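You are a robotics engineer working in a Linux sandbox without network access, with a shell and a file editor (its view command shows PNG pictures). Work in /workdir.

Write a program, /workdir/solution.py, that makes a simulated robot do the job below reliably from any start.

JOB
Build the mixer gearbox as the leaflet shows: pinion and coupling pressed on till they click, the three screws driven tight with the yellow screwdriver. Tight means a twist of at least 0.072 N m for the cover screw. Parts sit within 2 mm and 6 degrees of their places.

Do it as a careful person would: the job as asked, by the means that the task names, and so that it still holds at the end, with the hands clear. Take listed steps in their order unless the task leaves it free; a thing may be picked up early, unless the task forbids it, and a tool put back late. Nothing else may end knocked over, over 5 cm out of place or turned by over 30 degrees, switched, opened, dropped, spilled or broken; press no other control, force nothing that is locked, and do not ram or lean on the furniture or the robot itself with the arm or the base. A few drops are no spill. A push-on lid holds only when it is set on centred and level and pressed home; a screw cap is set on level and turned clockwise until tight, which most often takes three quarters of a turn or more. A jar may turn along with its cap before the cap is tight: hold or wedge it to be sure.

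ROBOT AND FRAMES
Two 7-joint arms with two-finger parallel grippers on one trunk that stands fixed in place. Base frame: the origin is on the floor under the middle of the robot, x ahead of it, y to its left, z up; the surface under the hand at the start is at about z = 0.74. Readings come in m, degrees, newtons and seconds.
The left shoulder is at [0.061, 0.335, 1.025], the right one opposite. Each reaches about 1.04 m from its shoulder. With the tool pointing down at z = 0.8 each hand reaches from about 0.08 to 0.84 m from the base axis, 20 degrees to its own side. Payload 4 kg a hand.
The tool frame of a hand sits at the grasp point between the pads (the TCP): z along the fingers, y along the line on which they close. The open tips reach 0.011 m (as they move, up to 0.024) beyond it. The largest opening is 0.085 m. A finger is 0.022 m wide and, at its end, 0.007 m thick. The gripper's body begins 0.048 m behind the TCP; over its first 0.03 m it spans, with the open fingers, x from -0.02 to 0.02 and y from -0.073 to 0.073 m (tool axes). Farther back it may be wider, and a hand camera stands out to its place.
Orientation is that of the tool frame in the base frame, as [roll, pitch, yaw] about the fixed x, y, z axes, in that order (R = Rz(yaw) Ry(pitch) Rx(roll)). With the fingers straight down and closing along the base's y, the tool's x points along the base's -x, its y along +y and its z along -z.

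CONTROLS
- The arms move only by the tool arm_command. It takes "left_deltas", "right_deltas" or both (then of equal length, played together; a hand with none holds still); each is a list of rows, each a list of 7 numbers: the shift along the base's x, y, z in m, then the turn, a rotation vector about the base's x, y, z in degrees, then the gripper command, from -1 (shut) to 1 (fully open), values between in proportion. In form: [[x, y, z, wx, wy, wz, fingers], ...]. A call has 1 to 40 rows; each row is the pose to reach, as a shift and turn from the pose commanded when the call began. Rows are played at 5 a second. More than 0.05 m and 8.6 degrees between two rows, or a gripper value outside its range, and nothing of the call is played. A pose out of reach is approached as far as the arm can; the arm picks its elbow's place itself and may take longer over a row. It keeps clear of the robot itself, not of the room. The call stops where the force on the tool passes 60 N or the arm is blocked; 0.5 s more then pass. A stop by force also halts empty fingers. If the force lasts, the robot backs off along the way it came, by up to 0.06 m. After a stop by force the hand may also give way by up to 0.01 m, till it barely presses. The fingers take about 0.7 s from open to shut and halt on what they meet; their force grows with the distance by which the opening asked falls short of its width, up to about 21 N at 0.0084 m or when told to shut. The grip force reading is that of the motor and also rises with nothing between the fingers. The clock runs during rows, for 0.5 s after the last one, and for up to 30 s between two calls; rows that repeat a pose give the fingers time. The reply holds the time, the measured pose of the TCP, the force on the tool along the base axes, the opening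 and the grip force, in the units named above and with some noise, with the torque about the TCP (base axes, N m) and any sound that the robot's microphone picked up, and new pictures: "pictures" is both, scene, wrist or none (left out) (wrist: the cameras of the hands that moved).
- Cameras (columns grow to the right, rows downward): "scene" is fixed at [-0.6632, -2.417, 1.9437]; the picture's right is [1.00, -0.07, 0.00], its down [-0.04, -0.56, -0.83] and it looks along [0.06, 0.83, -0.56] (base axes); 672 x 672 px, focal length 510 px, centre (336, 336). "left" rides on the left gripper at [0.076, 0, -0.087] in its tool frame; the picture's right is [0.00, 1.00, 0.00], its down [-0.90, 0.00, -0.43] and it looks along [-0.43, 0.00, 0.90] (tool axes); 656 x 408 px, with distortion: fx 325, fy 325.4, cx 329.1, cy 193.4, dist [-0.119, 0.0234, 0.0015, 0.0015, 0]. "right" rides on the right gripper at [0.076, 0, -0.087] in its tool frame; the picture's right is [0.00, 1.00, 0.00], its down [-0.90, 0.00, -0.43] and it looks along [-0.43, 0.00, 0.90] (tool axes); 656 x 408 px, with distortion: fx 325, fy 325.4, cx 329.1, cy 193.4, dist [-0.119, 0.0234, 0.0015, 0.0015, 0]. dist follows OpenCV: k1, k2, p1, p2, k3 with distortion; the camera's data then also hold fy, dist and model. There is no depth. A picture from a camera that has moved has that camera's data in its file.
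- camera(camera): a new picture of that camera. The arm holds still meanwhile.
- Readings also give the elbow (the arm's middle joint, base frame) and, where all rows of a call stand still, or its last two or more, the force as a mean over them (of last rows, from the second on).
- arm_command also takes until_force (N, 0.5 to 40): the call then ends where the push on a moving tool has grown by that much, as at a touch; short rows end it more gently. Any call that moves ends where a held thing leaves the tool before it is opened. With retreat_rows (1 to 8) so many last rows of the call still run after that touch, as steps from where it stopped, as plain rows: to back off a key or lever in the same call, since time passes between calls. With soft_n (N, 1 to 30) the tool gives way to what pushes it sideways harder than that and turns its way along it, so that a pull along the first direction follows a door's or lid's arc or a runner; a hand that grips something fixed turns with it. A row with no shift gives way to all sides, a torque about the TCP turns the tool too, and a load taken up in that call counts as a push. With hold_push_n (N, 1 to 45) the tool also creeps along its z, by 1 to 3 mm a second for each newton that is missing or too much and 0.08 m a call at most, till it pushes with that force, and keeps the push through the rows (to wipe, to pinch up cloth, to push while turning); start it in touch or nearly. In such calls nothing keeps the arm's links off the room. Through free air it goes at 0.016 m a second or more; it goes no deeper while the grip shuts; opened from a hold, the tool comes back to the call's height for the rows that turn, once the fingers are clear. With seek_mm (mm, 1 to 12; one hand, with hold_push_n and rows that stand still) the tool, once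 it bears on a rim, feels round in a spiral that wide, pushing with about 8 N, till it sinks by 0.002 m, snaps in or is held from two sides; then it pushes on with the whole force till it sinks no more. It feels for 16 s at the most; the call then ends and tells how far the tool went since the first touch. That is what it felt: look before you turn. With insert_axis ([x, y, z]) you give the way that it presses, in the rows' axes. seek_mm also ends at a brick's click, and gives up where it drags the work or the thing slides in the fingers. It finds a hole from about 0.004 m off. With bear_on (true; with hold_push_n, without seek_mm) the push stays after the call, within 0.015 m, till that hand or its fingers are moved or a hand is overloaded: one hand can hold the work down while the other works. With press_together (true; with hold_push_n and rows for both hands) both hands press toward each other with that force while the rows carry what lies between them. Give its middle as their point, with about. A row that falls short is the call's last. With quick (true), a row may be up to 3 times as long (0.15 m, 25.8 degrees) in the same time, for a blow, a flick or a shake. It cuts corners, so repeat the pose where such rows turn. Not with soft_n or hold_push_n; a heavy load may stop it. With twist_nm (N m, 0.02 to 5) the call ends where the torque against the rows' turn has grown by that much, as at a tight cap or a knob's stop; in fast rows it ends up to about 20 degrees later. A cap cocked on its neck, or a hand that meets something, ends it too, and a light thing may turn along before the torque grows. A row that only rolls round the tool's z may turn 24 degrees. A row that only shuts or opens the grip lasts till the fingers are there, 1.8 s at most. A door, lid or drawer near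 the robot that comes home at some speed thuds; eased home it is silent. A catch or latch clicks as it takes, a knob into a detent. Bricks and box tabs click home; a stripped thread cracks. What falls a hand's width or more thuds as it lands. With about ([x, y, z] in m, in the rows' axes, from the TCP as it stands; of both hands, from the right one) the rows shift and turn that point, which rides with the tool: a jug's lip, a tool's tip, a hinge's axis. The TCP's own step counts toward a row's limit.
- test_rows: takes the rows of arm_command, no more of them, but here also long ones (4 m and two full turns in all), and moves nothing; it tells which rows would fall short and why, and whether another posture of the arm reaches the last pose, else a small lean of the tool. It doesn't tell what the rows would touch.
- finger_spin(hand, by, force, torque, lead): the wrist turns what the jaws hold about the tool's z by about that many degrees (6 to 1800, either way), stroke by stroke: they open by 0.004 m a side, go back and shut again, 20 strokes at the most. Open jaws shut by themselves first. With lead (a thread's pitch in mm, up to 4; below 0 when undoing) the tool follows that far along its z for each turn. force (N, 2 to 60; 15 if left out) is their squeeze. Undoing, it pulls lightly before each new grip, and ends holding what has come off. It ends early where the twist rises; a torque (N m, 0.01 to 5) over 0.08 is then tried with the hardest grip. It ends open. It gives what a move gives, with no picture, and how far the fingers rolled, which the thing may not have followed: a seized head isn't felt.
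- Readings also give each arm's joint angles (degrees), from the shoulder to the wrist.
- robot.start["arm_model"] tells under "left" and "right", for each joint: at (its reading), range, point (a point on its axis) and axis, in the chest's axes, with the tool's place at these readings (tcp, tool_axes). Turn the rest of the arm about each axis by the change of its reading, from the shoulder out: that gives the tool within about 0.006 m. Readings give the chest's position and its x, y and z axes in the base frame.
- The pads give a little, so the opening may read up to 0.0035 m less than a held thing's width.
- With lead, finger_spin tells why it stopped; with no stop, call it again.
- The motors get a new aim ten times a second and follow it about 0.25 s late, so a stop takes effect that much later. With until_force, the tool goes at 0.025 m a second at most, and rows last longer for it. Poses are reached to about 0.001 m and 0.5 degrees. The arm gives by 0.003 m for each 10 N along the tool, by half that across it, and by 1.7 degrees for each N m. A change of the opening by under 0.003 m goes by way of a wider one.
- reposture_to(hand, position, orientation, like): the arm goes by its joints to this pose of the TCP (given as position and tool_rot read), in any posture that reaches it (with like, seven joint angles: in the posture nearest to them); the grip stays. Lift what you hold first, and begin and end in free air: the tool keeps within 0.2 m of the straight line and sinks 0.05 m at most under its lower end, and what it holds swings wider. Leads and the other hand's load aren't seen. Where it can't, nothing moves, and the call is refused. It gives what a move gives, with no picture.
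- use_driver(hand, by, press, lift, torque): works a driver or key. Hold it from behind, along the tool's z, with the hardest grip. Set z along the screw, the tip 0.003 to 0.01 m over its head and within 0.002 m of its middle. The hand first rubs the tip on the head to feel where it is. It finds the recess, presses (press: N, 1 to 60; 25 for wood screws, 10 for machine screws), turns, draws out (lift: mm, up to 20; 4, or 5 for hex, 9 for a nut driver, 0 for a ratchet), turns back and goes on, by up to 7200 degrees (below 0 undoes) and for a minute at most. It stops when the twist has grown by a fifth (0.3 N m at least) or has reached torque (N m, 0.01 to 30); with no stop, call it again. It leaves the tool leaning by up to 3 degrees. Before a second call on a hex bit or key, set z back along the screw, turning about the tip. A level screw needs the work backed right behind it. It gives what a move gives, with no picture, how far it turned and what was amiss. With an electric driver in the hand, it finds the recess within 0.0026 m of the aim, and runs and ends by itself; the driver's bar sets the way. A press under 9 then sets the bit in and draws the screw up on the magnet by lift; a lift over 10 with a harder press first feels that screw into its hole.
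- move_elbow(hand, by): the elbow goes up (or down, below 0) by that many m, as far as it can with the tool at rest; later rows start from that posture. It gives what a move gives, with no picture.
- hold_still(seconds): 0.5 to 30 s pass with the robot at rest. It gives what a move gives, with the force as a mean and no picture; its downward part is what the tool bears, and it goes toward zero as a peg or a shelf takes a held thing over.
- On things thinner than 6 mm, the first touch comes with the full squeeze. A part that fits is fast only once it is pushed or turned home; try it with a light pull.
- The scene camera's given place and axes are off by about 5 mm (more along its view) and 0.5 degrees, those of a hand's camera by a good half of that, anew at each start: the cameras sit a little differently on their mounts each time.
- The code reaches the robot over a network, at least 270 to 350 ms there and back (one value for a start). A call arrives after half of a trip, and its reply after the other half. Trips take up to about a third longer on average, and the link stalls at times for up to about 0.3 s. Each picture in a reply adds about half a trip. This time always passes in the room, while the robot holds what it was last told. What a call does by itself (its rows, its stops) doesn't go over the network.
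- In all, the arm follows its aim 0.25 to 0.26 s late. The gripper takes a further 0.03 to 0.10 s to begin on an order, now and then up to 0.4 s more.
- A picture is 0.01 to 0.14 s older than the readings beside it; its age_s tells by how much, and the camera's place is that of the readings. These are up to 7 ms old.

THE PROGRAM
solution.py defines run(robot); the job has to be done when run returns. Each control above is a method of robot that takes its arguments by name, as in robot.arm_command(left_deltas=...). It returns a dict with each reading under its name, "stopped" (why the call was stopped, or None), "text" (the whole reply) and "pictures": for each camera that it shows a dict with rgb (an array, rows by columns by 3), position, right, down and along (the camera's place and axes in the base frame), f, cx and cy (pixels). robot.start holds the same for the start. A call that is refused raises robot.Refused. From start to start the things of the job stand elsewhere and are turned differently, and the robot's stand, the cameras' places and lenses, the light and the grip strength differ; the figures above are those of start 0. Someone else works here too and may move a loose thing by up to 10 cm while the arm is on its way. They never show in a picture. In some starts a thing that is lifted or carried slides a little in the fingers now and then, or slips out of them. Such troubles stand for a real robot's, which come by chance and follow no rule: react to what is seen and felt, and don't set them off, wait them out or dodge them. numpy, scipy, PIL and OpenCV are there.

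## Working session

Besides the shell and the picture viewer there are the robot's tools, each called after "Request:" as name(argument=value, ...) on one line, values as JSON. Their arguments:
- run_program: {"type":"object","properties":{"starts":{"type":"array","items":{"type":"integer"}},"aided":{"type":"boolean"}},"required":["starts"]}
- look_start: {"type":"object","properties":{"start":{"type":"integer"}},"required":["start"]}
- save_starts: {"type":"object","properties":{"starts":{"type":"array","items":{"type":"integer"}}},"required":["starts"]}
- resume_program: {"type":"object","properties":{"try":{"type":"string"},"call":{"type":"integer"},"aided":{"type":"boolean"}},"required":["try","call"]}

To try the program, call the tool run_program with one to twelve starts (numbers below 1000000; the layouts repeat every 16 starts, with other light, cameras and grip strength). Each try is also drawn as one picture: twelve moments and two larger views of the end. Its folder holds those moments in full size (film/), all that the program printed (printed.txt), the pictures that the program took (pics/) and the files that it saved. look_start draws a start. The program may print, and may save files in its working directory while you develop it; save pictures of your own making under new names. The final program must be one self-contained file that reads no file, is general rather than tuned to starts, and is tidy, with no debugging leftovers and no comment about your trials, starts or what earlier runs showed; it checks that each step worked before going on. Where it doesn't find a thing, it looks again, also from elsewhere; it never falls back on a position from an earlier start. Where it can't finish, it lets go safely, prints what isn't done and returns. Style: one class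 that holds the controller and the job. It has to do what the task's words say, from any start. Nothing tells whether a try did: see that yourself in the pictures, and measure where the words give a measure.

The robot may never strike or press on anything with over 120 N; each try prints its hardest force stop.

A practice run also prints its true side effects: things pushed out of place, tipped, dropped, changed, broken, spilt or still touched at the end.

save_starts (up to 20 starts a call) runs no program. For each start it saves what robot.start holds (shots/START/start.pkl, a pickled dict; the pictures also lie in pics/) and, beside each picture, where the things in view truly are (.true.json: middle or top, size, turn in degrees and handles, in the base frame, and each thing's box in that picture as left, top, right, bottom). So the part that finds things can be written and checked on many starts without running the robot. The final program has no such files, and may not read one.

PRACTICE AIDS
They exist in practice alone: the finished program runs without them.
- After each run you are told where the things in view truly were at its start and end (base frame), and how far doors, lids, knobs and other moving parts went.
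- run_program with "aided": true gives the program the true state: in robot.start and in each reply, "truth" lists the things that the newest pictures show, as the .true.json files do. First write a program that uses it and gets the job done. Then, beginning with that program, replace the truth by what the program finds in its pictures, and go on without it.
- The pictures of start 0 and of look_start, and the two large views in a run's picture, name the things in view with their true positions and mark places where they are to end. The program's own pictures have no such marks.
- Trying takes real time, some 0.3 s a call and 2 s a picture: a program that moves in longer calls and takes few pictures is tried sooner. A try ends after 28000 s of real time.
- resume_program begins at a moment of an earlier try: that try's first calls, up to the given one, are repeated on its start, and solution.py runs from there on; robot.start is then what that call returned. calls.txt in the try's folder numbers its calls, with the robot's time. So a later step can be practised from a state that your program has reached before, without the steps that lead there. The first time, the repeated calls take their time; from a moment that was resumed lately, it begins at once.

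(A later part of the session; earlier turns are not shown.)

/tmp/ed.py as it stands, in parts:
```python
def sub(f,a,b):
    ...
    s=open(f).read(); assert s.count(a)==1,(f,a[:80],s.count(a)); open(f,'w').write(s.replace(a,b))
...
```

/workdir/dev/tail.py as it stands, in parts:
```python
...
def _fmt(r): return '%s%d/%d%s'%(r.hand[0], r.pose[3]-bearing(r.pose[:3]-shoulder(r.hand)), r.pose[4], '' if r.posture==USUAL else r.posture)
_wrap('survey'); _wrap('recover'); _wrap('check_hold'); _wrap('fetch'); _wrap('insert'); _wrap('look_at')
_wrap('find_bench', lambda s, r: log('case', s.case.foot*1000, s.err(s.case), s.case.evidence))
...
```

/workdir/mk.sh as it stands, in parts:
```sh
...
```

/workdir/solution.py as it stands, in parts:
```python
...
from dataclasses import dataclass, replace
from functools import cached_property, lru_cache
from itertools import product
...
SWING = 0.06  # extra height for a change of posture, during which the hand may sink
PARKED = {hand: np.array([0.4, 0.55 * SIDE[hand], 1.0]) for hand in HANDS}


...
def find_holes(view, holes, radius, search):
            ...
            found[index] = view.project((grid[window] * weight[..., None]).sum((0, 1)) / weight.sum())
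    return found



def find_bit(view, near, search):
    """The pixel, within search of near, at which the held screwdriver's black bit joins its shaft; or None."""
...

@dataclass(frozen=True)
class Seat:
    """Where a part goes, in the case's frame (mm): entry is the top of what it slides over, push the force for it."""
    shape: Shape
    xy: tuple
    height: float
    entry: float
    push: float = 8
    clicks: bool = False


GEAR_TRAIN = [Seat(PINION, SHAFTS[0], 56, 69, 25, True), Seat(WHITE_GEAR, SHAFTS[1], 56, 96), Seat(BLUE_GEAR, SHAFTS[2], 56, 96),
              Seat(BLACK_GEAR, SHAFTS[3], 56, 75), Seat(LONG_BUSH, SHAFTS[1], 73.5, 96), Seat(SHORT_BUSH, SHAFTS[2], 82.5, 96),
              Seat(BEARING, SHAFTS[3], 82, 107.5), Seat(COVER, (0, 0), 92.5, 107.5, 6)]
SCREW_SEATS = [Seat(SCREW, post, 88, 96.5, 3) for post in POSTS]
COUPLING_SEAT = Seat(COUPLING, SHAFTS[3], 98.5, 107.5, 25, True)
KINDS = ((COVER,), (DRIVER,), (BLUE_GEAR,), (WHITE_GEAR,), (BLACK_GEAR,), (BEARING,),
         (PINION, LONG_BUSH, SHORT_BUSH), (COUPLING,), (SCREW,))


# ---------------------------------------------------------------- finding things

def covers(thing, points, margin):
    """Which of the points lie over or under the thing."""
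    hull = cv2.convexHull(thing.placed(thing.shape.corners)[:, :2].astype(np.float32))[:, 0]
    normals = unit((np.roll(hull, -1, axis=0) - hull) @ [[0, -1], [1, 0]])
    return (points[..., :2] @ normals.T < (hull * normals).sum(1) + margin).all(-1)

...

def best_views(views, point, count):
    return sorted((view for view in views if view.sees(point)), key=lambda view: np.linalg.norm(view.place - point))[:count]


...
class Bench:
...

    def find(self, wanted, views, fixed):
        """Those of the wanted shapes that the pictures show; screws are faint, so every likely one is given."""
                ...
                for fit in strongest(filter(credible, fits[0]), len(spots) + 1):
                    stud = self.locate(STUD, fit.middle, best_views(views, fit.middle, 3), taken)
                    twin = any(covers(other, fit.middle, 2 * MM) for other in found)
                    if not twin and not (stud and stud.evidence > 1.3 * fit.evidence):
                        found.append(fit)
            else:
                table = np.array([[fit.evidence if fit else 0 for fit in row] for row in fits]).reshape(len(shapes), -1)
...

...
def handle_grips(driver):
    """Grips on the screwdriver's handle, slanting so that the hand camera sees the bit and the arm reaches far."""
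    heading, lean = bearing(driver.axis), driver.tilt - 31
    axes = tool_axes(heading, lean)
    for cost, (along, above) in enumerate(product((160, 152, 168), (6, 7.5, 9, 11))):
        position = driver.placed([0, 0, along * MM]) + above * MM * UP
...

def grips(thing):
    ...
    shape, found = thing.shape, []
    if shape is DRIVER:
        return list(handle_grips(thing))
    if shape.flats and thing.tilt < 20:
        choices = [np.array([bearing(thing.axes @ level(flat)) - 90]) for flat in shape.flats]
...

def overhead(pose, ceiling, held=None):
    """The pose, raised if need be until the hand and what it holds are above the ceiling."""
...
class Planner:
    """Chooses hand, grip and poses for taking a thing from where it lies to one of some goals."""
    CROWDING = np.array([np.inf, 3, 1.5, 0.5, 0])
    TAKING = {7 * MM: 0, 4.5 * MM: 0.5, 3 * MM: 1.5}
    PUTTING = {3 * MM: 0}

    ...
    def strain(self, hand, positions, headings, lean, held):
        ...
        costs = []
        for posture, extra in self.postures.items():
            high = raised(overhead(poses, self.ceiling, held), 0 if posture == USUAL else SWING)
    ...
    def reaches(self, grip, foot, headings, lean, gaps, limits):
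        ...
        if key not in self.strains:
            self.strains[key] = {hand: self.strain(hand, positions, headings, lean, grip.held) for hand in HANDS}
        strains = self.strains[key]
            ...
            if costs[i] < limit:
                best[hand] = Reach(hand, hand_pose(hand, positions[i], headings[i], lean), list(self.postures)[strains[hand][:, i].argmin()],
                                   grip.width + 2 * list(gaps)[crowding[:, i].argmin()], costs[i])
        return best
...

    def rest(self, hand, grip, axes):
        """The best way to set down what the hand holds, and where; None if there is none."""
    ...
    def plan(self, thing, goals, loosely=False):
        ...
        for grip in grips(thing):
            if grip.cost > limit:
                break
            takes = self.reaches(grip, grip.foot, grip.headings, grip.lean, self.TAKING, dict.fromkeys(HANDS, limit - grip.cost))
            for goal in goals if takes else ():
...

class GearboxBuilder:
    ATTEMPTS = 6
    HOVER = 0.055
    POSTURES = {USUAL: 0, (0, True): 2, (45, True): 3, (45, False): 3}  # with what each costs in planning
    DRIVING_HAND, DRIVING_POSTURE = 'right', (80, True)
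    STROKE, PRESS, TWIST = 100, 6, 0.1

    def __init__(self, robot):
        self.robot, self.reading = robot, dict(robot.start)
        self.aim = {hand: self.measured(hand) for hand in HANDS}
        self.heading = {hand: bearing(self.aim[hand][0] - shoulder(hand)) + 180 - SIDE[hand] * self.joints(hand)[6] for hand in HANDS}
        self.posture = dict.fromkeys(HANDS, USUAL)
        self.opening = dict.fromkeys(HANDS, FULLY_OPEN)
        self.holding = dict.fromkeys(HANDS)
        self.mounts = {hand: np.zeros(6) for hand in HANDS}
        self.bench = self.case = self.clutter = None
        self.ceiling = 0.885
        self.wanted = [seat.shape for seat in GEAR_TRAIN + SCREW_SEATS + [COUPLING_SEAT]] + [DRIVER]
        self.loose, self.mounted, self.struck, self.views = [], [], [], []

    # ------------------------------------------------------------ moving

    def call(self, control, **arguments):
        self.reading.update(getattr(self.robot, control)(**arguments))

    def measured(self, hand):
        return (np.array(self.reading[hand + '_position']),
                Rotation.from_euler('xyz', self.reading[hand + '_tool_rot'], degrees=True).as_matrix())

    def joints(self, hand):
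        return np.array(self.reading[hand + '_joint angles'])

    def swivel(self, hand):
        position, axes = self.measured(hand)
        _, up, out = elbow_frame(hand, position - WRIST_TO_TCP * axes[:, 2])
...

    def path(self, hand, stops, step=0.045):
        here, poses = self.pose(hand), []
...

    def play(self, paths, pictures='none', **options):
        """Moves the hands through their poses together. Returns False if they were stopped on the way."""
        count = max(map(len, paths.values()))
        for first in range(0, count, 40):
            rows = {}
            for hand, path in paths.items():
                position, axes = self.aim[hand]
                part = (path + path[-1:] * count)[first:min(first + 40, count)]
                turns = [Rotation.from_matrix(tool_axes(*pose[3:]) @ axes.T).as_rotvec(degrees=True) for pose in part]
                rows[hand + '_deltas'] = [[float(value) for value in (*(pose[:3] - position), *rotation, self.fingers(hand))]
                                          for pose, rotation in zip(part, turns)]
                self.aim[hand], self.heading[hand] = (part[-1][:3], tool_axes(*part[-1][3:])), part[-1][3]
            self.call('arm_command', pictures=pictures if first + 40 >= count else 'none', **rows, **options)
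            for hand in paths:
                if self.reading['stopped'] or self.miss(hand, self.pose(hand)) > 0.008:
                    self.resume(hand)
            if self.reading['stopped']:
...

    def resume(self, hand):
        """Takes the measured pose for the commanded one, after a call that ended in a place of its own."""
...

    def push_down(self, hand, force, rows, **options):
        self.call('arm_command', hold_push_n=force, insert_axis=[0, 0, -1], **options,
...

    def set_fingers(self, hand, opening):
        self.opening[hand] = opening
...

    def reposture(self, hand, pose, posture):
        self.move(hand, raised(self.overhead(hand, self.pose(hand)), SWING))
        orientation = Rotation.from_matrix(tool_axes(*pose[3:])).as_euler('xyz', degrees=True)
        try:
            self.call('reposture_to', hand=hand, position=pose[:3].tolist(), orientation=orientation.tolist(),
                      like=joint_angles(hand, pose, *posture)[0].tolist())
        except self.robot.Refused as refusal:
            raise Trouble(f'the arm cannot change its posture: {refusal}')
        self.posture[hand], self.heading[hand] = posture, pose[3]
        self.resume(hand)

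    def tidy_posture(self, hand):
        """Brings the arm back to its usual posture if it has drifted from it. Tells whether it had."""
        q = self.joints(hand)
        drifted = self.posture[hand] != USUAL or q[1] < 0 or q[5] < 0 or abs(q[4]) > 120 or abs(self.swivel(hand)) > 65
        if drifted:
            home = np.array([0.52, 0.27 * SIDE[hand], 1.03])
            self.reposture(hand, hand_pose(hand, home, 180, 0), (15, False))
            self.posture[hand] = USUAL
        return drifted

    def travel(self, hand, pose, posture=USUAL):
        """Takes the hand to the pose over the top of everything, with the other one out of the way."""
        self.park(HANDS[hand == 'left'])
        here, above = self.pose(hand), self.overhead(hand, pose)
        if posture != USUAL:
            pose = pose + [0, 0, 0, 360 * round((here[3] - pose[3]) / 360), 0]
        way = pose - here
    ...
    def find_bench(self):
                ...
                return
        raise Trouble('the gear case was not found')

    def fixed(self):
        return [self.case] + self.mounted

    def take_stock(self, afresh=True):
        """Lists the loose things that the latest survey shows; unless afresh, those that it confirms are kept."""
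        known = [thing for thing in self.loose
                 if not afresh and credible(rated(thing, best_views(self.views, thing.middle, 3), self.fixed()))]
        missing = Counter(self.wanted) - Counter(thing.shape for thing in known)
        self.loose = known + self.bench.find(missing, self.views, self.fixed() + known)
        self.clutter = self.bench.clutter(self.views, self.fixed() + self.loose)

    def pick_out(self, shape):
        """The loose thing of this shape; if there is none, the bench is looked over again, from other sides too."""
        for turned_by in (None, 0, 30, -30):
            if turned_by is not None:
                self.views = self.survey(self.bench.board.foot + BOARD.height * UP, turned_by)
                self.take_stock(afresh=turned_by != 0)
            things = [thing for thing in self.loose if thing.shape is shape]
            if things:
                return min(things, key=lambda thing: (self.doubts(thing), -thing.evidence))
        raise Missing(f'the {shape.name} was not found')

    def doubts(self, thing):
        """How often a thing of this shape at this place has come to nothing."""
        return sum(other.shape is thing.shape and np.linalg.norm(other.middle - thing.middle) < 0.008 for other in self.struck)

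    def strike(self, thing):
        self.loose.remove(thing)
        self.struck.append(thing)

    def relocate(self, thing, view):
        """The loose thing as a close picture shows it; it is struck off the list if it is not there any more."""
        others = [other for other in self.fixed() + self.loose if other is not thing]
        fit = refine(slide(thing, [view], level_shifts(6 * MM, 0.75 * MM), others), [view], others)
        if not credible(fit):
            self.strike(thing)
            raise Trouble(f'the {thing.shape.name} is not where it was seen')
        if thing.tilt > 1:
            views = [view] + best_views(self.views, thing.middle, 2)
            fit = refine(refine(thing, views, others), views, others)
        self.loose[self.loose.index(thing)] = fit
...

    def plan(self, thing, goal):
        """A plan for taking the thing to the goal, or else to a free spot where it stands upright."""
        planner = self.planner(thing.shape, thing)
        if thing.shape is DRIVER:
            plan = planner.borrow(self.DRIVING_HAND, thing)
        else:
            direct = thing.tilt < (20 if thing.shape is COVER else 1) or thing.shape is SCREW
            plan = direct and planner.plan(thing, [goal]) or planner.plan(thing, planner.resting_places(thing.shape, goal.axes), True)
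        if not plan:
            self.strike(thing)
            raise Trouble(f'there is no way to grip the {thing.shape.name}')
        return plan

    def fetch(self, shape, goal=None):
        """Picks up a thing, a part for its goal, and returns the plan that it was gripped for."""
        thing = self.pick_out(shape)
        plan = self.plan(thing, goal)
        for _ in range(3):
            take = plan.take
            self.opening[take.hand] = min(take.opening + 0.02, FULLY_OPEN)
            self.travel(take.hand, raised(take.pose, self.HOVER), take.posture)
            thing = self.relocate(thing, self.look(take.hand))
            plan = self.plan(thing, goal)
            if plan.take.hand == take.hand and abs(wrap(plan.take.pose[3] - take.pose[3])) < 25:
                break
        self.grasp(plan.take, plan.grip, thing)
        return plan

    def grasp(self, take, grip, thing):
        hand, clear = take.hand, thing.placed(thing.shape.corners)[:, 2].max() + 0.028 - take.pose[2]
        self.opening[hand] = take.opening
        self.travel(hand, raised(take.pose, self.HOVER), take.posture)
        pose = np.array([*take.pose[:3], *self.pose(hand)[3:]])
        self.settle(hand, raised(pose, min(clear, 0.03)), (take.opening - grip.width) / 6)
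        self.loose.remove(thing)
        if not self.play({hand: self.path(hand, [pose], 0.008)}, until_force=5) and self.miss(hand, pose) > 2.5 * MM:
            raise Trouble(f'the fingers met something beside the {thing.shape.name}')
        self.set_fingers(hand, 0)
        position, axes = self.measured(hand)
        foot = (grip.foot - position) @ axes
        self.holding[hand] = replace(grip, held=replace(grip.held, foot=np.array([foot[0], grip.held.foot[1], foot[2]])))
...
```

View /tmp/a.png

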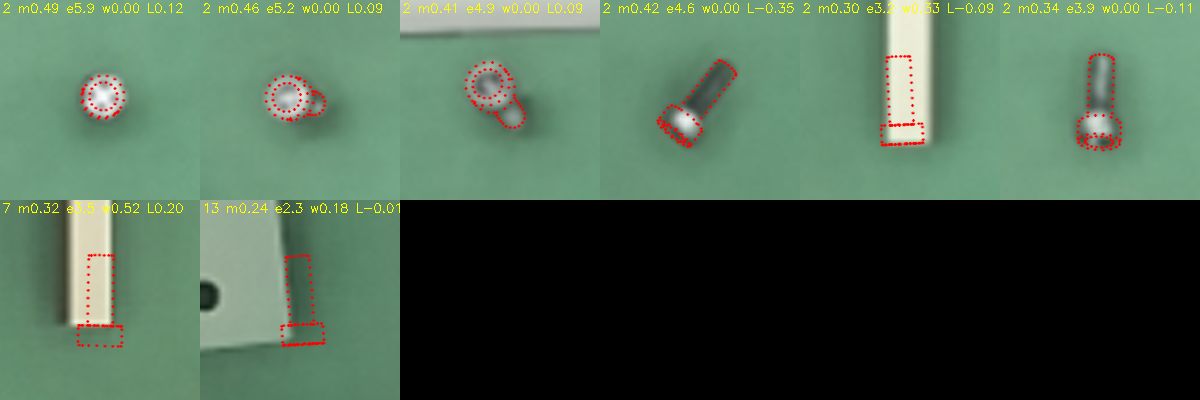

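```bash
cd /workdir && cp -r src /tmp/src_022 && cat > /tmp/e1.py <<'E'
import sys; sys.path.insert(0,'/tmp')
from ed import *
sub('a','from functools import cached_property, lru_cache','from functools import cached_property, lru_cache, partial')
sub('a',"PARKED = {hand: np.array([0.4, 0.55 * SIDE[hand], 1.0]) for hand in HANDS}","PARKED = {hand: np.array([0.4, 0.55 * SIDE[hand], 1.0]) for hand in HANDS}\nMIDWAY = {hand: np.array([0.52, 0.27 * SIDE[hand], 1.03]) for hand in HANDS}")
sub('b',"    return found\n\n\n\ndef find_bit","    return found\n\n\ndef find_bit")
# seats
between('d','@dataclass(frozen=True)','KINDS =','''@dataclass(frozen=True)
class Seat:
    """Where a part goes, in the case's frame (mm). entry is the top of what it slides over, match how well a picture
    must show it there, push the force for it and seeks how widely (mm) the hand feels for the way in, try by try."""
    shape: Shape
    xy: tuple
    height: float
    entry: float
    match: float
    push: float = 8
    clicks: bool = False
    seeks: tuple = (3, 4, 5)


GEAR_TRAIN = [Seat(PINION, SHAFTS[0], 56, 69, 0.28, push=25, clicks=True),
              Seat(WHITE_GEAR, SHAFTS[1], 56, 96, 0.25),
              Seat(BLUE_GEAR, SHAFTS[2], 56, 96, 0.25),
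              Seat(BLACK_GEAR, SHAFTS[3], 56, 75, 0.25),
              Seat(LONG_BUSH, SHAFTS[1], 73.5, 96, 0.38),
              Seat(SHORT_BUSH, SHAFTS[2], 82.5, 96, 0.38),
              Seat(BEARING, SHAFTS[3], 82, 107.5, 0.4),
              Seat(COVER, (0, 0), 92.5, 107.5, 0.48, push=6, seeks=(0, 3, 4, 5))]
SCREW_SEATS = [Seat(SCREW, post, 88, 96.5, 0.28, push=3) for post in POSTS]
COUPLING_SEAT = Seat(COUPLING, SHAFTS[3], 98.5, 107.5, 0.4, push=25, clicks=True)
COVER_TOP = POST_TOP + 4
RECESS = SCREW.height - 3 * MM  # where on a screw's axis the tip of the screwdriver comes to rest
''')
# finder
sub('e','''                    stud = self.locate(STUD, fit.middle, best_views(views, fit.middle, 3), taken)
                    twin = any(covers(other, fit.middle, 2 * MM) for other in found)
                    if not twin and not (stud and stud.evidence > 1.3 * fit.evidence):
                        found.append(fit)
''','''                    twin = any(covers(other, fit.middle, 2 * MM) for other in found)
                    if not twin and not self.fixture(fit, best_views(views, fit.middle, 3), taken):
                        found.append(fit)
''')
sub('e','''    def find(self, wanted, views, fixed):''','''    def fixture(self, screw, views, blockers):
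        """Whether what looks like a screw is a piece of the board: one of its flat screws, or something white."""
        stud = self.locate(STUD, screw.middle, views, blockers)
        line = screw.placed(np.outer(np.linspace(0.1, 0.9, 6), SCREW.height * UP))
        white = np.mean([lookup(view.colour('white'), view.project(line)) for view in views])
        return white > 0.2 or stud is not None and stud.evidence > 1.3 * screw.evidence

    def find(self, wanted, views, fixed):''')
sub('e','''def best_views(''','''def sighted(thing, view, reach, blockers=()):
    """The thing where the picture shows it, no farther than about reach from where it is thought to be."""
    return refine(slide(thing, [view], level_shifts(reach, 0.75 * MM), blockers), [view], blockers)


def best_views(''')
# planner
sub('f','product((160, 152, 168), (6, 7.5, 9, 11))','product((166, 160, 152), (6, 7.5, 9, 11))')
sub('f','driver.tilt - 31','driver.tilt - 30')
sub('f','''def overhead(pose''','''def shifting_grips(thing):
    """Grips across and along a lying thing, for moving it as it lies to where there is more room."""
    corners, found = thing.placed(thing.shape.corners), []
    for side, quarter in product((0, -4, 4, -7.5, 7.5), range(4) if abs(thing.tilt - 90) < 30 else ()):
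        heading = bearing(thing.axis) + 90 * quarter
        axes = tool_axes(heading, 0)
        extent = (corners - thing.middle) @ axes[:, 1]
        position = thing.middle + axes @ [side * MM, (extent.max() + extent.min()) / 2, 0]
        position[2] = corners[:, 2].min() + finger_tip(np.ptp(extent)) + 2 * MM
        held = Thing(thing.shape, (thing.foot - position) @ axes, axes.T @ thing.axes)
        found.append(Grip(held, thing.foot, np.ptp(extent), np.array([heading]), 0, 0, abs(side) / 5))
    return found


def overhead(pose''')
sub('f','PUTTING = {3 * MM: 0}','PUTTING = {6 * MM: 0, 3 * MM: 0.3}')
sub('f','''    """Chooses hand, grip and poses for taking a thing from where it lies to one of some goals."""''','''    """Chooses hand, grip and poses for taking a thing from where it lies to one of some goals.

    postures tells for each hand that may be used what each of its postures costs."""''')
sub('f','for posture, extra in self.postures.items():','for posture, extra in self.postures[hand].items():')
sub('f',"lean, grip.held) for hand in HANDS}","lean, grip.held) for hand in self.postures}")
sub('f','''                best[hand] = Reach(hand, hand_pose(hand, positions[i], headings[i], lean), list(self.postures)[strains[hand][:, i].argmin()],
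                                   grip.width + 2 * list(gaps)[crowding[:, i].argmin()], costs[i])''','''                posture, gap = list(self.postures[hand])[strains[hand][:, i].argmin()], list(gaps)[crowding[:, i].argmin()]
                best[hand] = Reach(hand, hand_pose(hand, positions[i], headings[i], lean), posture, grip.width + 2 * gap, costs[i])''')
between('f','    def rest(self','            if grip.cost > limit:','''    def takes(self, grip, limit):
        return self.reaches(grip, grip.foot, grip.headings, grip.lean, self.TAKING, dict.fromkeys(self.postures, limit))

    def borrow(self, tool):
        """A plan for taking a tool and putting it back where it lay."""
        plans = [Plan(grip, take, take, tool) for grip in handle_grips(tool) for take in self.takes(grip, 30).values()]
        return min(plans, key=lambda plan: plan.grip.cost + plan.take.cost, default=None)

    def plan(self, choices, goals, loosely=False):
        best, limit = None, 30
        for grip in choices:
''')
sub('f',"takes = self.reaches(grip, grip.foot, grip.headings, grip.lean, self.TAKING, dict.fromkeys(HANDS, limit - grip.cost))","takes = self.takes(grip, limit - grip.cost)")
sub('f','''    if shape is DRIVER:
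        return list(handle_grips(thing))
''','')
# job
between('g','class GearboxBuilder:','    def measured(','''class GearboxBuilder:
    ATTEMPTS = 10
    HOVER = 0.055
    POSTURES = {USUAL: 0, (0, True): 2, (45, True): 3, (45, False): 3}  # with what each costs in planning
    TOOL_POSTURES = {(0, True): 0, (20, True): 0, USUAL: 4}
    DRIVING_POSTURE = (80, True)
    STROKE, PRESS, TWIST = 100, 6, 0.1  # degrees, N and N m; the screws are tight from 0.072 N m on

    def __init__(self, robot):
        self.robot, self.reading = robot, dict(robot.start)
        self.posture = dict.fromkeys(HANDS, USUAL)
        self.opening = dict.fromkeys(HANDS, FULLY_OPEN)
        self.holding = dict.fromkeys(HANDS)
        self.aim, self.heading = {}, {}
        for hand in HANDS:
            self.resume(hand)
        self.mounts = {hand: np.zeros(6) for hand in HANDS}
        self.bench = self.case = self.clutter = None
        self.ceiling = BOARD_TOP + 0.13
        self.wanted = [seat.shape for seat in GEAR_TRAIN + SCREW_SEATS + [COUPLING_SEAT]] + [DRIVER]
        self.loose, self.mounted, self.tight, self.struck, self.views = [], [], [], [], []
        self.stale = False  # whether things may lie elsewhere than listed
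        self.origins = {}  # for each shape, the plan by which it was taken
        self.setbacks = Counter()  # how often each hand has failed in each posture in the present step

    # ------------------------------------------------------------ moving

    def call(self, control, **arguments):
        try:
            self.reading.update(getattr(self.robot, control)(**arguments))
        except self.robot.Refused as refusal:
            raise Trouble(f'{control} was refused: {refusal}') from None

''')
between('g','    def play(','    def resume(','''    def play(self, paths, pictures='none', **options):
        """Moves the hands through their poses together. Returns False if they were stopped on the way."""
        count = max(map(len, paths.values()))
        for first in range(0, count, 40):
            parts = {hand: (path + path[-1:] * count)[first:min(first + 40, count)] for hand, path in paths.items()}
            rows = {hand + '_deltas': [self.row(hand, pose) for pose in part] for hand, part in parts.items()}
            self.call('arm_command', pictures=pictures if first + 40 >= count else 'none', **rows, **options)
            for hand, (*_, end) in parts.items():
                self.aim[hand], self.heading[hand] = (end[:3], tool_axes(*end[3:])), end[3]
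                if self.reading['stopped'] or self.miss(hand, end) > 0.008:
                    self.resume(hand)
            if self.reading['stopped']:
                return False
        return True

''')
sub('g','''    def path(self''','''    def row(self, hand, pose):
        position, axes = self.aim[hand]
        rotation = Rotation.from_matrix(tool_axes(*pose[3:]) @ axes.T).as_rotvec(degrees=True)
        return [float(value) for value in (*(pose[:3] - position), *rotation, self.fingers(hand))]

    def path(self''')
between('g','    def push_down(','    def set_fingers(','''    def push_down(self, hand, force, rows, seek=0):
        self.call('arm_command', hold_push_n=force, insert_axis=[0, 0, -1], **({'seek_mm': seek} if seek else {}),
                  **{hand + '_deltas': [[0, 0, 0, 0, 0, 0, self.fingers(hand)]] * rows})
        self.resume(hand)

    def unload(self, hand):
        """Gives way sideways until the hand no longer strains at what it holds."""
        for _ in range(3):
            force = np.array(self.reading[hand + '_force'][:2])
            if np.hypot(*force) > 2:
                self.move(hand, self.pose(hand) + [*np.clip(0.22 * force, -2, 2) * MM, 0, 0, 0])

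''')
between('g','    def reposture(','    def travel(','''    def reposture(self, hand, pose, posture):
        """Goes to the pose in another posture, from high over where the hand is or else from midway."""
        orientation = Rotation.from_matrix(tool_axes(*pose[3:])).as_euler('xyz', degrees=True)
        here = self.pose(hand)
        for start in (here, np.array([*MIDWAY[hand], *here[3:]])):
            self.move(hand, raised(self.overhead(hand, start), SWING))
            try:
                self.call('reposture_to', hand=hand, position=pose[:3].tolist(), orientation=orientation.tolist(),
                          like=joint_angles(hand, pose, *posture)[0].tolist())
            except Trouble:
                continue
            self.posture[hand], self.heading[hand] = posture, pose[3]
            self.resume(hand)
            return
        raise Trouble('the arm cannot change its posture')

    def tidy_posture(self, hand):
        """Brings the arm back to its usual posture if it has drifted from it. Tells whether it had."""
        q = self.joints(hand)
        drifted = self.posture[hand] != USUAL or q[1] < 0 or q[5] < 0 or abs(q[4]) > 120 or abs(self.swivel(hand)) > 65
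        if drifted:
            self.reposture(hand, hand_pose(hand, MIDWAY[hand], 180, 0), (15, False))
            self.posture[hand] = USUAL
            self.resume(hand)
        return drifted

''')
sub('g',"        raise Trouble('the gear case was not found')","        raise Missing('the gear case was not found')")
between('g','    def fixed(self):','    def plan(self, thing, goal):','''    def fixed(self):
        return [self.case] + self.mounted

    def besides(self, thing):
        return [other for other in self.fixed() + self.loose if other is not thing]

    def take_stock(self, afresh=True):
        """Lists the loose things that the latest survey shows; unless afresh, those that it confirms are kept."""
        known = [thing for thing in self.loose
                 if not afresh and credible(rated(thing, best_views(self.views, thing.middle, 3), self.fixed()))]
        missing = Counter(self.wanted) - Counter(thing.shape for thing in known)
        self.loose = known + self.bench.find(missing, self.views, self.fixed() + known)
        self.clutter = self.bench.clutter(self.views, self.fixed() + self.loose)
        self.stale = False

    def pick_out(self, shape):
        """The loose thing of this shape; if there is none, the bench is looked over again, from other sides too."""
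        for turned_by in (None, 0, 30, -30, 55, -55)[self.stale:]:
            if turned_by is not None:
                self.views = self.survey(self.bench.board.foot + BOARD.height * UP, turned_by)
                self.take_stock(afresh=turned_by != 0)
            things = [thing for thing in self.loose if thing.shape is shape]
            if things:
                return min(things, key=lambda thing: (self.doubts(thing), -thing.evidence))
        raise Missing(f'the {shape.name} was not found')

    def doubts(self, thing):
        """How often a thing of this shape at this place has come to nothing."""
        return sum(other.shape is thing.shape and np.linalg.norm(other.middle - thing.middle) < 0.008 for other in self.struck)

    def strike(self, thing):
        self.loose.remove(thing)
        self.struck.append(thing)

    def relocate(self, hand, thing):
        """The loose thing as a close picture shows it; it is struck off the list if it is not there any more."""
        others, view = self.besides(thing), self.look(hand)
        fit = sighted(thing, view, 6 * MM, others)
        if not credible(fit):
            view = self.look_at(hand, thing.middle, 0.17, 180, 25)
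            fit = sighted(thing, view, 6 * MM, others)
        if not credible(fit):
            self.strike(thing)
            raise Trouble(f'the {thing.shape.name} is not where it was seen')
        if thing.tilt > 1:
            views = [view] + best_views(self.views, thing.middle, 2)
            fit = refine(refine(thing, views, others), views, others)
        self.loose[self.loose.index(thing)] = fit
        return fit

    # ------------------------------------------------------------ handling

    def planner(self, thing):
        hands, costs = ([self.driving_hand()], self.TOOL_POSTURES) if thing.shape is DRIVER else (HANDS, self.POSTURES)
        postures = {hand: {posture: cost + self.setbacks[hand, posture] for posture, cost in costs.items()} for hand in hands}
        return Planner(Relief(self.bench, self.besides(thing), self.clutter), self.ceiling,
                       {hand: self.pose(hand) for hand in HANDS}, postures)

''')
between('g','    def plan(self, thing, goal):',None,'''    def plan(self, thing, goal):
        """A plan for taking the thing to the goal; else for standing it up on a free spot, or shifting it there."""
        planner = self.planner(thing)
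        if thing.shape is DRIVER:
            plan = planner.borrow(thing)
        else:
            direct = thing.tilt < (20 if thing.shape is COVER else 1) or thing.shape is SCREW
            choices, spots = grips(thing), planner.resting_places(thing.shape, goal.axes)
            plan = (direct and planner.plan(choices, [goal]) or planner.plan(choices, spots, loosely=True)
                    or planner.plan(shifting_grips(thing), spots, loosely=True))
        if not plan:
            self.strike(thing)
            raise Trouble(f'there is no way to grip the {thing.shape.name}')
        return plan

    def fetch(self, shape, goal=None):
        """Picks up a thing, a part for its goal, and returns the plan that it was gripped for."""
        thing = self.pick_out(shape)
        plan = self.plan(thing, goal)
        for _ in range(3):
            take = plan.take
            self.opening[take.hand] = min(take.opening + 0.02, FULLY_OPEN)
            self.approach(take, self.HOVER)
            thing = self.relocate(take.hand, thing)
            plan = self.plan(thing, goal)
            if plan.take.hand == take.hand and abs(wrap(plan.take.pose[3] - take.pose[3])) < 25:
                break
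        self.grasp(plan, thing)
        return plan

    def approach(self, reach, height):
        """Goes to this height over a planned pose. A way that fails counts against that hand and posture."""
        try:
            self.travel(reach.hand, raised(reach.pose, height), reach.posture)
        except Trouble:
            self.setbacks[reach.hand, reach.posture] += 3
            raise

    def grasp(self, plan, thing):
        take, grip, hand = plan.take, plan.grip, plan.take.hand
        clear = thing.placed(thing.shape.corners)[:, 2].max() + 0.028 - take.pose[2]
        self.opening[hand] = take.opening
        self.approach(take, self.HOVER)
        pose = np.array([*take.pose[:3], *self.pose(hand)[3:]])
        self.strike(thing)
        self.settle(hand, raised(pose, min(clear, 0.03)), (take.opening - grip.width) / 6)
        if not self.play({hand: self.path(hand, [pose], 0.008)}, until_force=5) and self.miss(hand, pose) > 2.5 * MM:
            raise Trouble(f'the fingers met something beside the {thing.shape.name}')
        self.set_fingers(hand, 0)
        if not self.grips(hand, grip):
            self.release(take)
            raise Trouble(f'the fingers did not close on the {thing.shape.name}')
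        position, axes = self.measured(hand)
        foot = (grip.foot - position) @ axes
        self.holding[hand] = replace(grip, held=replace(grip.held, foot=np.array([foot[0], grip.held.foot[1], foot[2]])))
        if thing.shape is not DRIVER or DRIVER not in self.origins:
            self.origins[thing.shape] = plan
        self.move(hand, raised(pose, 0.02), self.overhead(hand, raised(pose, 0.02)))
        self.check_grip(hand)

    def grips(self, hand, grip):
        return -4.5 * MM < self.reading[hand + '_grip_width'] - grip.width < 3.5 * MM

    def check_grip(self, hand):
        if not self.grips(hand, self.holding[hand]):
            raise Trouble(f'the {self.holding[hand].held.shape.name} is not in the fingers as it should be')

    def in_hand(self, hand):
        """The held thing, where it is in the room."""
        position, axes = self.measured(hand)
        held = self.holding[hand].held
        return replace(held, foot=position + axes @ held.foot, axes=axes @ held.axes)

    def release(self, reach):
        hand = reach.hand
        self.set_fingers(hand, max(reach.opening, min(self.reading[hand + '_grip_width'] + 5 * MM, FULLY_OPEN)))
        self.holding[hand] = None
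        self.move(hand, raised(self.pose(hand), 0.02), step=0.01)
        self.move(hand, self.overhead(hand, self.pose(hand)))

    def lower(self, hand, by):
        """Lowers the hand until it or its load touches something."""
        self.play({hand: self.path(hand, [raised(self.pose(hand), -by)], 0.003)}, until_force=1.5)

    def set_down(self, put):
        self.approach(put, 0.02)
        self.lower(put.hand, 0.024)
        self.release(put)

    def goal(self, seat):
        return Thing(seat.shape, self.case.placed(np.array([*seat.xy, seat.height]) * MM), self.case.axes)

    def insert(self, put, seat):
        """Feels the held part onto its seat and presses it home."""
        hand, goal, lift = put.hand, self.goal(seat), (seat.entry - seat.height + 2) * MM
        self.approach(put, lift + 0.012)
        orientation = self.pose(hand)[3:]
        pose = np.array([*goal.foot - tool_axes(*orientation) @ self.holding[hand].held.foot, *orientation])
        for seek in seat.seeks:
            self.check_grip(hand)
            self.settle(hand, raised(pose, lift), 0.6 * MM)
            self.push_down(hand, seat.push, 5 if seek else 12, seek)
            self.check_grip(hand)
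            if 'snap' in self.reading['text'] if seat.clicks else self.in_hand(hand).foot[2] - goal.foot[2] < 1.5 * MM:
                self.unload(hand)
                return
            self.move(hand, raised(self.pose(hand), 0.004), step=0.002)
            self.move(hand, raised(self.pose(hand), pose[2] + lift + 0.012 - self.pose(hand)[2]), step=0.01)
        raise Trouble(f'the {seat.shape.name} does not go onto its seat')

    def inspect(self, hand, part, match):
        """Looks, from up to three sides, whether the part is at its place. One that sits askew counts as loose."""
        self.opening[hand] = FULLY_OPEN
        views = []
        for facing in (180, 120, 240):
            views.append(self.look_at(hand, part.middle, 0.19, facing, 18))
            if sighted(part, views[-1], 2 * MM, self.fixed()).match > match:
                return
        askew = replace(part.moved(3 * MM * UP), slack=(4 * MM, 8))
        askew = refine(refine(askew, views, self.fixed(), 5 * MM), views, self.fixed())
        if credible(askew) and askew.match > match:
            self.loose.append(askew)
        raise Trouble(f'the {part.shape.name} is not seen on its seat')

    def mount(self, seat):
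        """Mounts a part. Returns False if it could only be laid ready for that."""
        goal = self.goal(seat)
        plan = self.fetch(seat.shape, goal)
        if plan.goal is not goal:
            self.set_down(plan.put)
            return False
        self.insert(plan.put, seat)
        if seat.shape is COUPLING:
            goal.axes = turn(UP, bearing(self.in_hand(plan.put.hand).axes[:, 0]))
        self.release(plan.put)
        self.inspect(plan.put.hand, goal, seat.match)
        self.mounted.append(goal)
        self.wanted.remove(seat.shape)
        return True

    # ------------------------------------------------------------ driving the screws

    def driving_hand(self):
        """The right hand, on whose side the screwdriver lies, unless the left one reaches the screws much better."""
        reach = {hand: np.hypot(*(post_holes(self.case) - shoulder(hand))[:, :2].T).max() for hand in HANDS}
        return 'right' if reach['right'] < max(0.765, reach['left']) else 'left'

    def driving_pose(self, hand, tip, heading):
        """The pose in which the held screwdriver stands upright with its tip at this place."""
        held = self.holding[hand].held
        lean = np.degrees(np.arctan2(held.axis[0], -held.axis[2]))
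        heading = self.heading[hand] + wrap(heading - self.heading[hand])
        return np.array([*tip - tool_axes(heading, lean) @ held.foot, heading, lean])

    def sight_bit(self, hand, height):
        """Measures in a picture, which is returned, how the screwdriver is held; its tip is at this height."""
        view, driver = self.look(hand), self.in_hand(hand)
        ring = driver.placed([0, 0, DRIVER.prisms[0][2]])
        mark = ring + 2.4 * MM * unit(np.cross(driver.axis, np.cross(view.place - ring, driver.axis)))
        pixel = find_bit(view, view.project(mark), 14)
        if pixel is None:
            raise Trouble('the screwdriver has shifted in the fingers')
        eye, ray = view.place + driver.foot - mark, view.ray(pixel)
        (position, axes), held = self.measured(hand), self.holding[hand].held
        foot = (eye + ray * (height - eye[2]) / ray[2] - position) @ axes
        swing = np.cross(held.axis, unit(held.foot - held.axis * (held.axis @ held.foot) - foot))
        self.holding[hand].held = replace(held, foot=foot, axes=Rotation.from_rotvec(swing).as_matrix() @ held.axes)
        return view

    def gauge_bit(self, hand, screw, heading):
        """Finds the tip by resting it on the cover beside the screw."""
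        spot = self.case.placed([*0.8 * self.case.local(screw.foot)[:2], COVER_TOP * MM])
        self.travel(hand, self.driving_pose(hand, spot + 0.012 * UP, heading), self.DRIVING_POSTURE)
        self.push_down(hand, 3, 10)
        self.sight_bit(hand, spot[2])
        self.move(hand, raised(self.pose(hand), 0.02))

    def take_aim(self, hand, screw, heading, trust):
        """Holds the bit over the screw and measures both in one picture; trust is the picture's weight for the screw."""
        self.move(hand, self.driving_pose(hand, screw.placed(RECESS * UP) + 0.014 * UP, heading))
        if self.swivel(hand) < self.DRIVING_POSTURE[0] - 15:
            elbow = joint_angles(hand, self.pose(hand), *self.DRIVING_POSTURE)[1]
            self.call('move_elbow', hand=hand, by=float(elbow[2] - self.reading[hand + '_elbow'][2]))
        self.check_grip(hand)
        view = self.sight_bit(hand, self.in_hand(hand).foot[2])
        fit = sighted(screw, view, 3 * MM, self.besides(screw) + [self.in_hand(hand)])
        if fit.match > 0.25:
            screw.foot[:2] += trust * (fit.foot - screw.foot)[:2]

    def stroke(self, hand, recess, heading, hold):
        """Presses the bit into the recess and turns, easing the tip back towards its place hold in tool axes.

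        Returns how far over the recess the tip ended, and whether the twist stopped the turn."""
        start = self.driving_pose(hand, recess + 0.006 * UP, heading)
        self.settle(hand, start, 0.7 * MM)
        back = np.clip(tool_axes(*start[3:]) @ (self.holding[hand].held.foot - hold), -1.5 * MM, 1.5 * MM)
        turning = [swung(start + [*back[:2] * min(4 * share, 1), 0, 0, 0], recess, -share * self.STROKE)
                   for share in np.linspace(0, 1, 14)[1:]]
        self.play({hand: [start] * 6 + turning}, hold_push_n=self.PRESS, insert_axis=[0, 0, -1], twist_nm=self.TWIST)
        self.resume(hand)
        over, twisted = self.in_hand(hand).foot[2] - recess[2], 'torque' in (self.reading['stopped'] or '')
        self.move(hand, raised(self.pose(hand), 0.009 - over))
        return over, twisted

    def drive(self, hand, screw):
        """Drives a screw in, stroke by stroke, until its head is down and it has withstood the twist three times."""
        heading = bearing(screw.foot - shoulder(hand)) + self.STROKE / 2
        self.gauge_bit(hand, screw, heading)
        hold, stops, misses = self.holding[hand].held.foot, 0, 0
        for count in range(45):
            self.take_aim(hand, screw, heading, 0.4 if count and not misses else 1)
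            over, twisted = self.stroke(hand, screw.placed(RECESS * UP), heading, hold)
            misses = 0 if abs(over) < 2 * MM else misses + 1
            if not misses:
                screw.foot[2] += 0.4 * over - 0.12 * MM
                stops += twisted and self.case.local(screw.foot)[2] < (SCREW_SEATS[0].height - 3.5) * MM
            if stops == 3:
                return
            if misses == 4:
                raise Trouble('the bit does not find the recess')
        raise Trouble('a screw does not get tight')

    def tighten(self):
        """Drives the screws that are not tight yet and lays the screwdriver back where it lay."""
        hand = self.fetch(DRIVER).take.hand
        self.move(hand, self.overhead(hand, np.array([*self.pose(hand)[:4], -20])))
        for screw in self.mounted:
            if screw.shape is SCREW and screw not in self.tight:
                self.drive(hand, screw)
                self.tight.append(screw)
        origin = self.origins[DRIVER]
        self.set_down(origin.put)
        self.opening[hand] = FULLY_OPEN
        driver = sighted(origin.goal, self.look_at(hand, origin.goal.middle, 0.26, 180, 25), 0.015, self.fixed())
        if not credible(driver):
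            raise Trouble('the screwdriver is not back at its place')
        self.loose.append(driver)
        return True

    # ------------------------------------------------------------ the job

    def prepare(self):
        self.find_bench()
        self.take_stock()
        return True

    def recover(self):
        """Gets the hands up and free: what one still holds goes back to where it was taken from."""
        self.stale = True
        for hand in HANDS:
            self.move(hand, self.overhead(hand, self.pose(hand)), step=0.015)
            if self.holding[hand] and self.reading[hand + '_grip_width'] > 3 * MM:
                self.set_down(self.origins[self.holding[hand].held.shape].take)
            self.holding[hand] = None

    def persist(self, step):
        """Tries a step until it has worked. Tells whether it has."""
        self.setbacks.clear()
        for attempt in range(self.ATTEMPTS):
            try:
                if attempt:
                    self.recover()
                if step():
                    return True
            except Trouble as trouble:
                print(f'Trouble: {trouble}.')
                if isinstance(trouble, Missing):
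                    break
        return False

    def withdraw(self, hand):
        """Parks the hand; what it could not put back is first lowered onto whatever is under it."""
        if self.holding[hand]:
            self.lower(hand, 0.3)
            self.release(replace(self.origins[self.holding[hand].held.shape].take, hand=hand))
        self.park(hand)

    def build(self):
        steps = [('finding the case', self.prepare)]
        steps += [(f'mounting the {seat.shape.name}', partial(self.mount, seat)) for seat in GEAR_TRAIN + SCREW_SEATS]
        steps += [('driving the screws tight', self.tighten), ('mounting the coupling', partial(self.mount, COUPLING_SEAT))]
        while steps and self.persist(steps[0][1]):
            steps.pop(0)
        for ending in [self.recover] + [partial(self.withdraw, hand) for hand in HANDS]:
            try:
                ending()
            except Trouble as trouble:
                print(f'Trouble: {trouble}.')
        print('Not done: ' + ', '.join(name for name, _ in steps) + '.' if steps else 'The gearbox is built.')


def run(robot):
    GearboxBuilder(robot).build()
''')
E
python /tmp/e1.py && python - <<'E'
s=open('/workdir/dev/tail.py').read()
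i=s.index("_wrap('survey')")
s=s[:i]+'''_wrap('survey'); _wrap('recover'); _wrap('fetch'); _wrap('look_at'); _wrap('tighten')
_wrap('find_bench', lambda s, r: log('case', s.case.foot*1000, s.err(s.case), s.case.evidence))
_wrap('take_stock', lambda s, r: log('stock', ' '.join('%s(%d,%d)%s%.0f' % (t.shape.name[-5:], *((t.middle-s.case.foot)[:2]*1000), 't%.0f_'%t.tilt if t.tilt>1 else '', t.evidence) for t in s.loose)))
_wrap('relocate', lambda s, r, *a: log('   seen v%d %s m%.2f e%.1f'%(s.n, r.shape.name, r.match, r.evidence), s.err(r)))
_wrap('grasp', lambda s, r, p, thing: log('   grasp', _fmt(p.take), 'w %.1f/%.1f open %.0f'%(s.reading[p.take.hand+'_grip_width']*1000, p.grip.width*1000, p.take.opening*1000), 'held', s.holding[p.take.hand].held.foot*1000, 'plan', p.grip.held.foot*1000, 'q', np.round(s.joints(p.take.hand)).astype(int)))
_wrap('insert', lambda s, r, put, seat: log('   insert', _fmt(put), 'foot-goal', (s.in_hand(put.hand).foot-s.goal(seat).foot)*1000, 'F', s.reading[put.hand+'_force']))
_wrap('set_down', lambda s, r, put: log('   set down', _fmt(put), put.pose[:3]*1000))
_wrap('inspect', lambda s, r, hand, part, m: log('   inspect v%d m%.2f'%(s.n, _last[0].match), s.err(part), '| case', s.err(s.case)))
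_wrap('mount', lambda s, r, seat: r and log('MOUNTED', seat.shape.name, 't%.0f rt%.0f #%d'%(s.reading['time'], _time.time()-s.t0, s.calls)))
_last = [None]; _sighted = sighted
def sighted(*a):
    _last[0] = _sighted(*a); return _last[0]
_grips = Dev.grips
def _g(s, hand, grip):
    ok = _grips(s, hand, grip)
    if not ok: log('   width %.1f/%.1f' % (s.reading[hand+'_grip_width']*1000, grip.width*1000))
    return ok
Dev.grips = _g
def run(robot):
    job = Dev(robot)
    try: job.build()
    except Exception: log(traceback.format_exc()); print('CRASHED')
    log('END t%.0f rt%.0f'%(job.reading['time'], _time.time()-job.t0))
def _screw(s, p):
    c = [q for q in s.truth if q['name'] == 'cover screw' and np.linalg.norm((q['centre'] - p)[:2]) < .008]
    return c and ('scr', (p - c[0]['centre'])[:2] * 1000, c[0]['yaw'], c[0]['foot_top_z'][1], c[0]['tilt'])
def _ns(s, r, hand, recess, heading, hold):
    h = s.holding[hand].held
    log('   S v%d'%s.n, 'over %.1f'%(r[0]*1000), 'rz %.1f'%(recess[2]*1000), 'drift', (h.foot - hold) * 1000, 'head m%.2f'%_last[0].match, (_last[0].foot - recess)[:2]*1000, 'hd %.0f sw %.0f'%(s.pose(hand)[3]-bearing(recess-shoulder(hand)), s.swivel(hand)), 'STOP' if r[1] else '', *(_screw(s, recess) or ()))
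_wrap('take_aim'); _wrap('stroke', _ns); _wrap('gauge_bit', lambda s, r, hand, *a: log('   gauged', s.holding[hand].held.foot * 1000))
_wrap('drive', lambda s, r, *a: log('TIGHT t%.0f rt%.0f #%d'%(s.reading['time'], _time.time()-s.t0, s.calls)))
'''
open('/workdir/dev/tail.py','w').write(s)
E
./mk.sh dev; cat /tmp/t7.py; python -m pyflakes solution.py 2>&1 | head
```

```text
1718 solution.py
import sys; sys.path.insert(0,'/tmp')
from t5 import *
for s in map(int,sys.argv[1:]):
    d,vs,sv,T,case,B=prep(s); F=found(d); cl=B.clutter(sv,[case]+F); mounted=[]; t0=time.time()
    F=[f for f in F if f.shape is not SCREW]+[Thing(SCREW,np.array(t['centre'])-[0,0,.0087],np.eye(3)) for t in T if t['name']=='cover screw' and t['tilt']<5]+[f for f in F if f.shape is SCREW and f.tilt>60 and s==4 and f.middle[2]<.75]
    poses={h:hand_pose(h,PARKED[h],180,10) for h in HANDS}; out=[]
    def fmt(r): return '%s%d/%d%s'%(r.hand[0],r.pose[3]-bearing(r.pose[:3]-shoulder(r.hand)),r.pose[4],'' if r.posture==USUAL else r.posture)
    for seat in GEAR_TRAIN+SCREW_SEATS+[COUPLING_SEAT]:
        c=[f for f in F if f.shape is seat.shape]
        if not c: out.append('MISSING'); continue
        th=c[0]; F.remove(th)
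        goal=Thing(seat.shape,case.placed(np.array([*seat.xy,seat.height])*MM),case.axes); R=Relief(B,[case]+F+mounted,cl); P=Planner(R,B.top+.13,poses); t1=time.time()
        direct=th.tilt<1 or seat.shape in(COVER,SCREW)
        p=P.plan(th,[goal]) if direct else None; tag=''
        if not p:
            p=P.plan(th,[Thing(seat.shape,q,case.axes) for q in R.free_spots(seat.shape.radius,5)],True); tag='STAGE t%.0f '%th.tilt
        out.append('%s %s'%(seat.shape.name[:3],tag)+('%s>%s w%.0f c%.1f'%(fmt(p.take),fmt(p.put),p.grip.width*1000,p.grip.cost+p.take.cost+p.put.cost) if p else 'NONE')+(' %.0fs'%(time.time()-t1) if time.time()-t1>3 else ''))
        mounted.append(goal)
    print(s,' | '.join(out),round(time.time()-t0),flush=True)
python3.13: No module named pyflakes
```

```bash
cd /workdir && cat /tmp/t5.py; cat > /tmp/t8.py <<'E'
import sys; sys.path.insert(0,'/tmp')
from t5 import *
class R: start=None
def fmt(r): return '%s%d/%d%s o%.0f'%(r.hand[0],r.pose[3]-bearing(r.pose[:3]-shoulder(r.hand)),r.pose[4],'' if r.posture==USUAL else r.posture,r.opening*1000)
for s in map(int,sys.argv[1:]):
    d,vs,sv,T,case,B=prep(s); F=found(d); t0=time.time()
    rest=[f for f in F if f.shape is not SCREW]
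    S=B.find(Counter([SCREW]),sv,[case]+rest); tr=[np.array(t['centre']) for t in T if t['name']=='cover screw']
    print(s,' '.join('t%.0f e%.1f d%.1f|'%(f.tilt,f.evidence,1000*min(np.linalg.norm(f.middle-c) for c in tr)) for f in S),round(time.time()-t0))
    J=GearboxBuilder.__new__(GearboxBuilder); J.bench,J.case,J.mounted,J.loose,J.struck,J.setbacks,J.ceiling=B,case,[],rest+S,[],Counter(),B.top+.13
    J.clutter=B.clutter(sv,[case]+J.loose); J.pose=lambda h:hand_pose(h,PARKED[h],180,10)
    for th in [f for f in J.loose if f.shape is DRIVER or f.tilt>60]:
        for force in ((None,'left') if th.shape is DRIVER else (None,)):
            t0=time.time()
            if force: J.driving_hand=lambda:force
            seat=next((q for q in GEAR_TRAIN+SCREW_SEATS+[COUPLING_SEAT] if q.shape is th.shape),None); goal=seat and J.goal(seat)
            try: p=J.plan(th,goal); print('   ',th.shape.name,fmt(p.take),fmt(p.put),'direct' if p.goal is goal else '','w%.1f c%.1f'%(p.grip.width*1e3,p.grip.cost+p.take.cost),round(time.time()-t0))
            except Trouble as e: print('   ',e); J.loose.append(th)
E
python /tmp/t8.py 4 6 7 9 & python /tmp/t8.py 8 10 12 2 | tail -n +1; wait
```

```text
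import sys; sys.path.insert(0,'/tmp')
from t2 import *
NAME={s.name:s for k in KINDS for s in k}
def found(d): return [Thing(NAME[n],f,a,sl) for n,f,a,sl in pickle.load(open(d+'/found.pkl','rb'))]
if __name__=='__main__':
  ims=[]
  for s in (0,1,4,10,12):
    d,vs,sv,T,case,B=prep(s); taken=[case]+[f for f in found(d) if f.shape is not SCREW]
    for sp in B.spots(SCREW,sv,taken,16):
        if min(np.linalg.norm((t['centre']-sp)[:2]) for t in T if t['name']=='cover screw')<.012: continue
        V=best_views(sv,sp,3); f=B.locate(SCREW,sp,V,taken)
        if f and f.evidence>3.6:
            ims+=[draw(v,f,half=.03,size=170,blockers=taken,text='%d %.1f t%.0f'%(s,f.evidence,f.tilt)) for v in (V*3)[:2]]; print(s,np.round((f.middle-case.foot)*1000))
  mont(ims,8)
8 t0 e6.9 d0.8| t0 e5.7 d0.8| t0 e4.6 d0.5| 14
    screwdriver r73/56(20, True) o47 r73/56(20, True) o47  w33.0 c1.1 1
    screwdriver l152/56(0, True) o47 l152/56(0, True) o47  w33.0 c1.6 1
10 t0 e6.7 d0.9| t0 e6.3 d1.0| t0 e5.9 d0.9| 13
    screwdriver r57/56(0, True) o47 r57/56(0, True) o47  w33.0 c1.9 1
    screwdriver l147/56(0, True) o47 l147/56(0, True) o47  w33.0 c1.5 0
12 t0 e4.8 d0.5| t0 e4.7 d0.4| t0 e4.5 d0.8| 13
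    screwdriver r78/56(0, True) o47 r78/56(0, True) o47  w33.0 c1.1 0
    screwdriver l141/56(0, True) o47 l141/56(0, True) o47  w33.0 c1.6 0
    pinion r314/-5 o26 r99/65 o24  w11.9 c6.6 2
2 t0 e6.5 d0.5| t0 e6.3 d0.6| t0 e5.0 d0.7| 12
    screwdriver r79/56(0, True) o47 r79/56(0, True) o47  w33.0 c2.6 1
    screwdriver l139/56(0, True) o47 l139/56(0, True) o47  w33.0 c3.1 0
4 t0 e6.3 d1.2| t81 e5.3 d1.7| t0 e5.0 d1.6| 12
    screwdriver r70/56(0, True) o47 r70/56(0, True) o47  w33.0 c1.1 1
    screwdriver l142/56(0, True) o47 l142/56(0, True) o47  w33.0 c1.5 1
    coupling r292/-20 o42 r104/65 o40  w27.5 c6.2 3
    there is no way to grip the screw
6 t0 e5.7 d0.2| t0 e5.7 d0.3| t0 e3.8 d1.0| 14
    screwdriver r85/56(0, True) o47 r85/56(0, True) o47  w33.0 c1.6 1
    screwdriver l141/56(0, True) o47 l141/56(0, True) o47  w33.0 c2.1 0
    long bush r314/-10 o26 r98/65 o24  w12.1 c6.1 3
7 t0 e6.8 d0.7| t0 e6.6 d0.5| t0 e5.6 d1.0| 12
    there is no way to grip the screwdriver
    screwdriver l137/56(0, True) o47 l137/56(0, True) o47  w33.0 c1.4 0
9 t0 e6.7 d1.0| t0 e6.0 d1.1| t76 e3.6 d8.8| 12
    screwdriver r68/56(0, True) o47 r68/56(0, True) o47  w33.0 c1.8 1
    screwdriver l146/56(0, True) o47 l146/56(0, True) o47  w33.0 c2.0 1
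    there is no way to grip the screw
```

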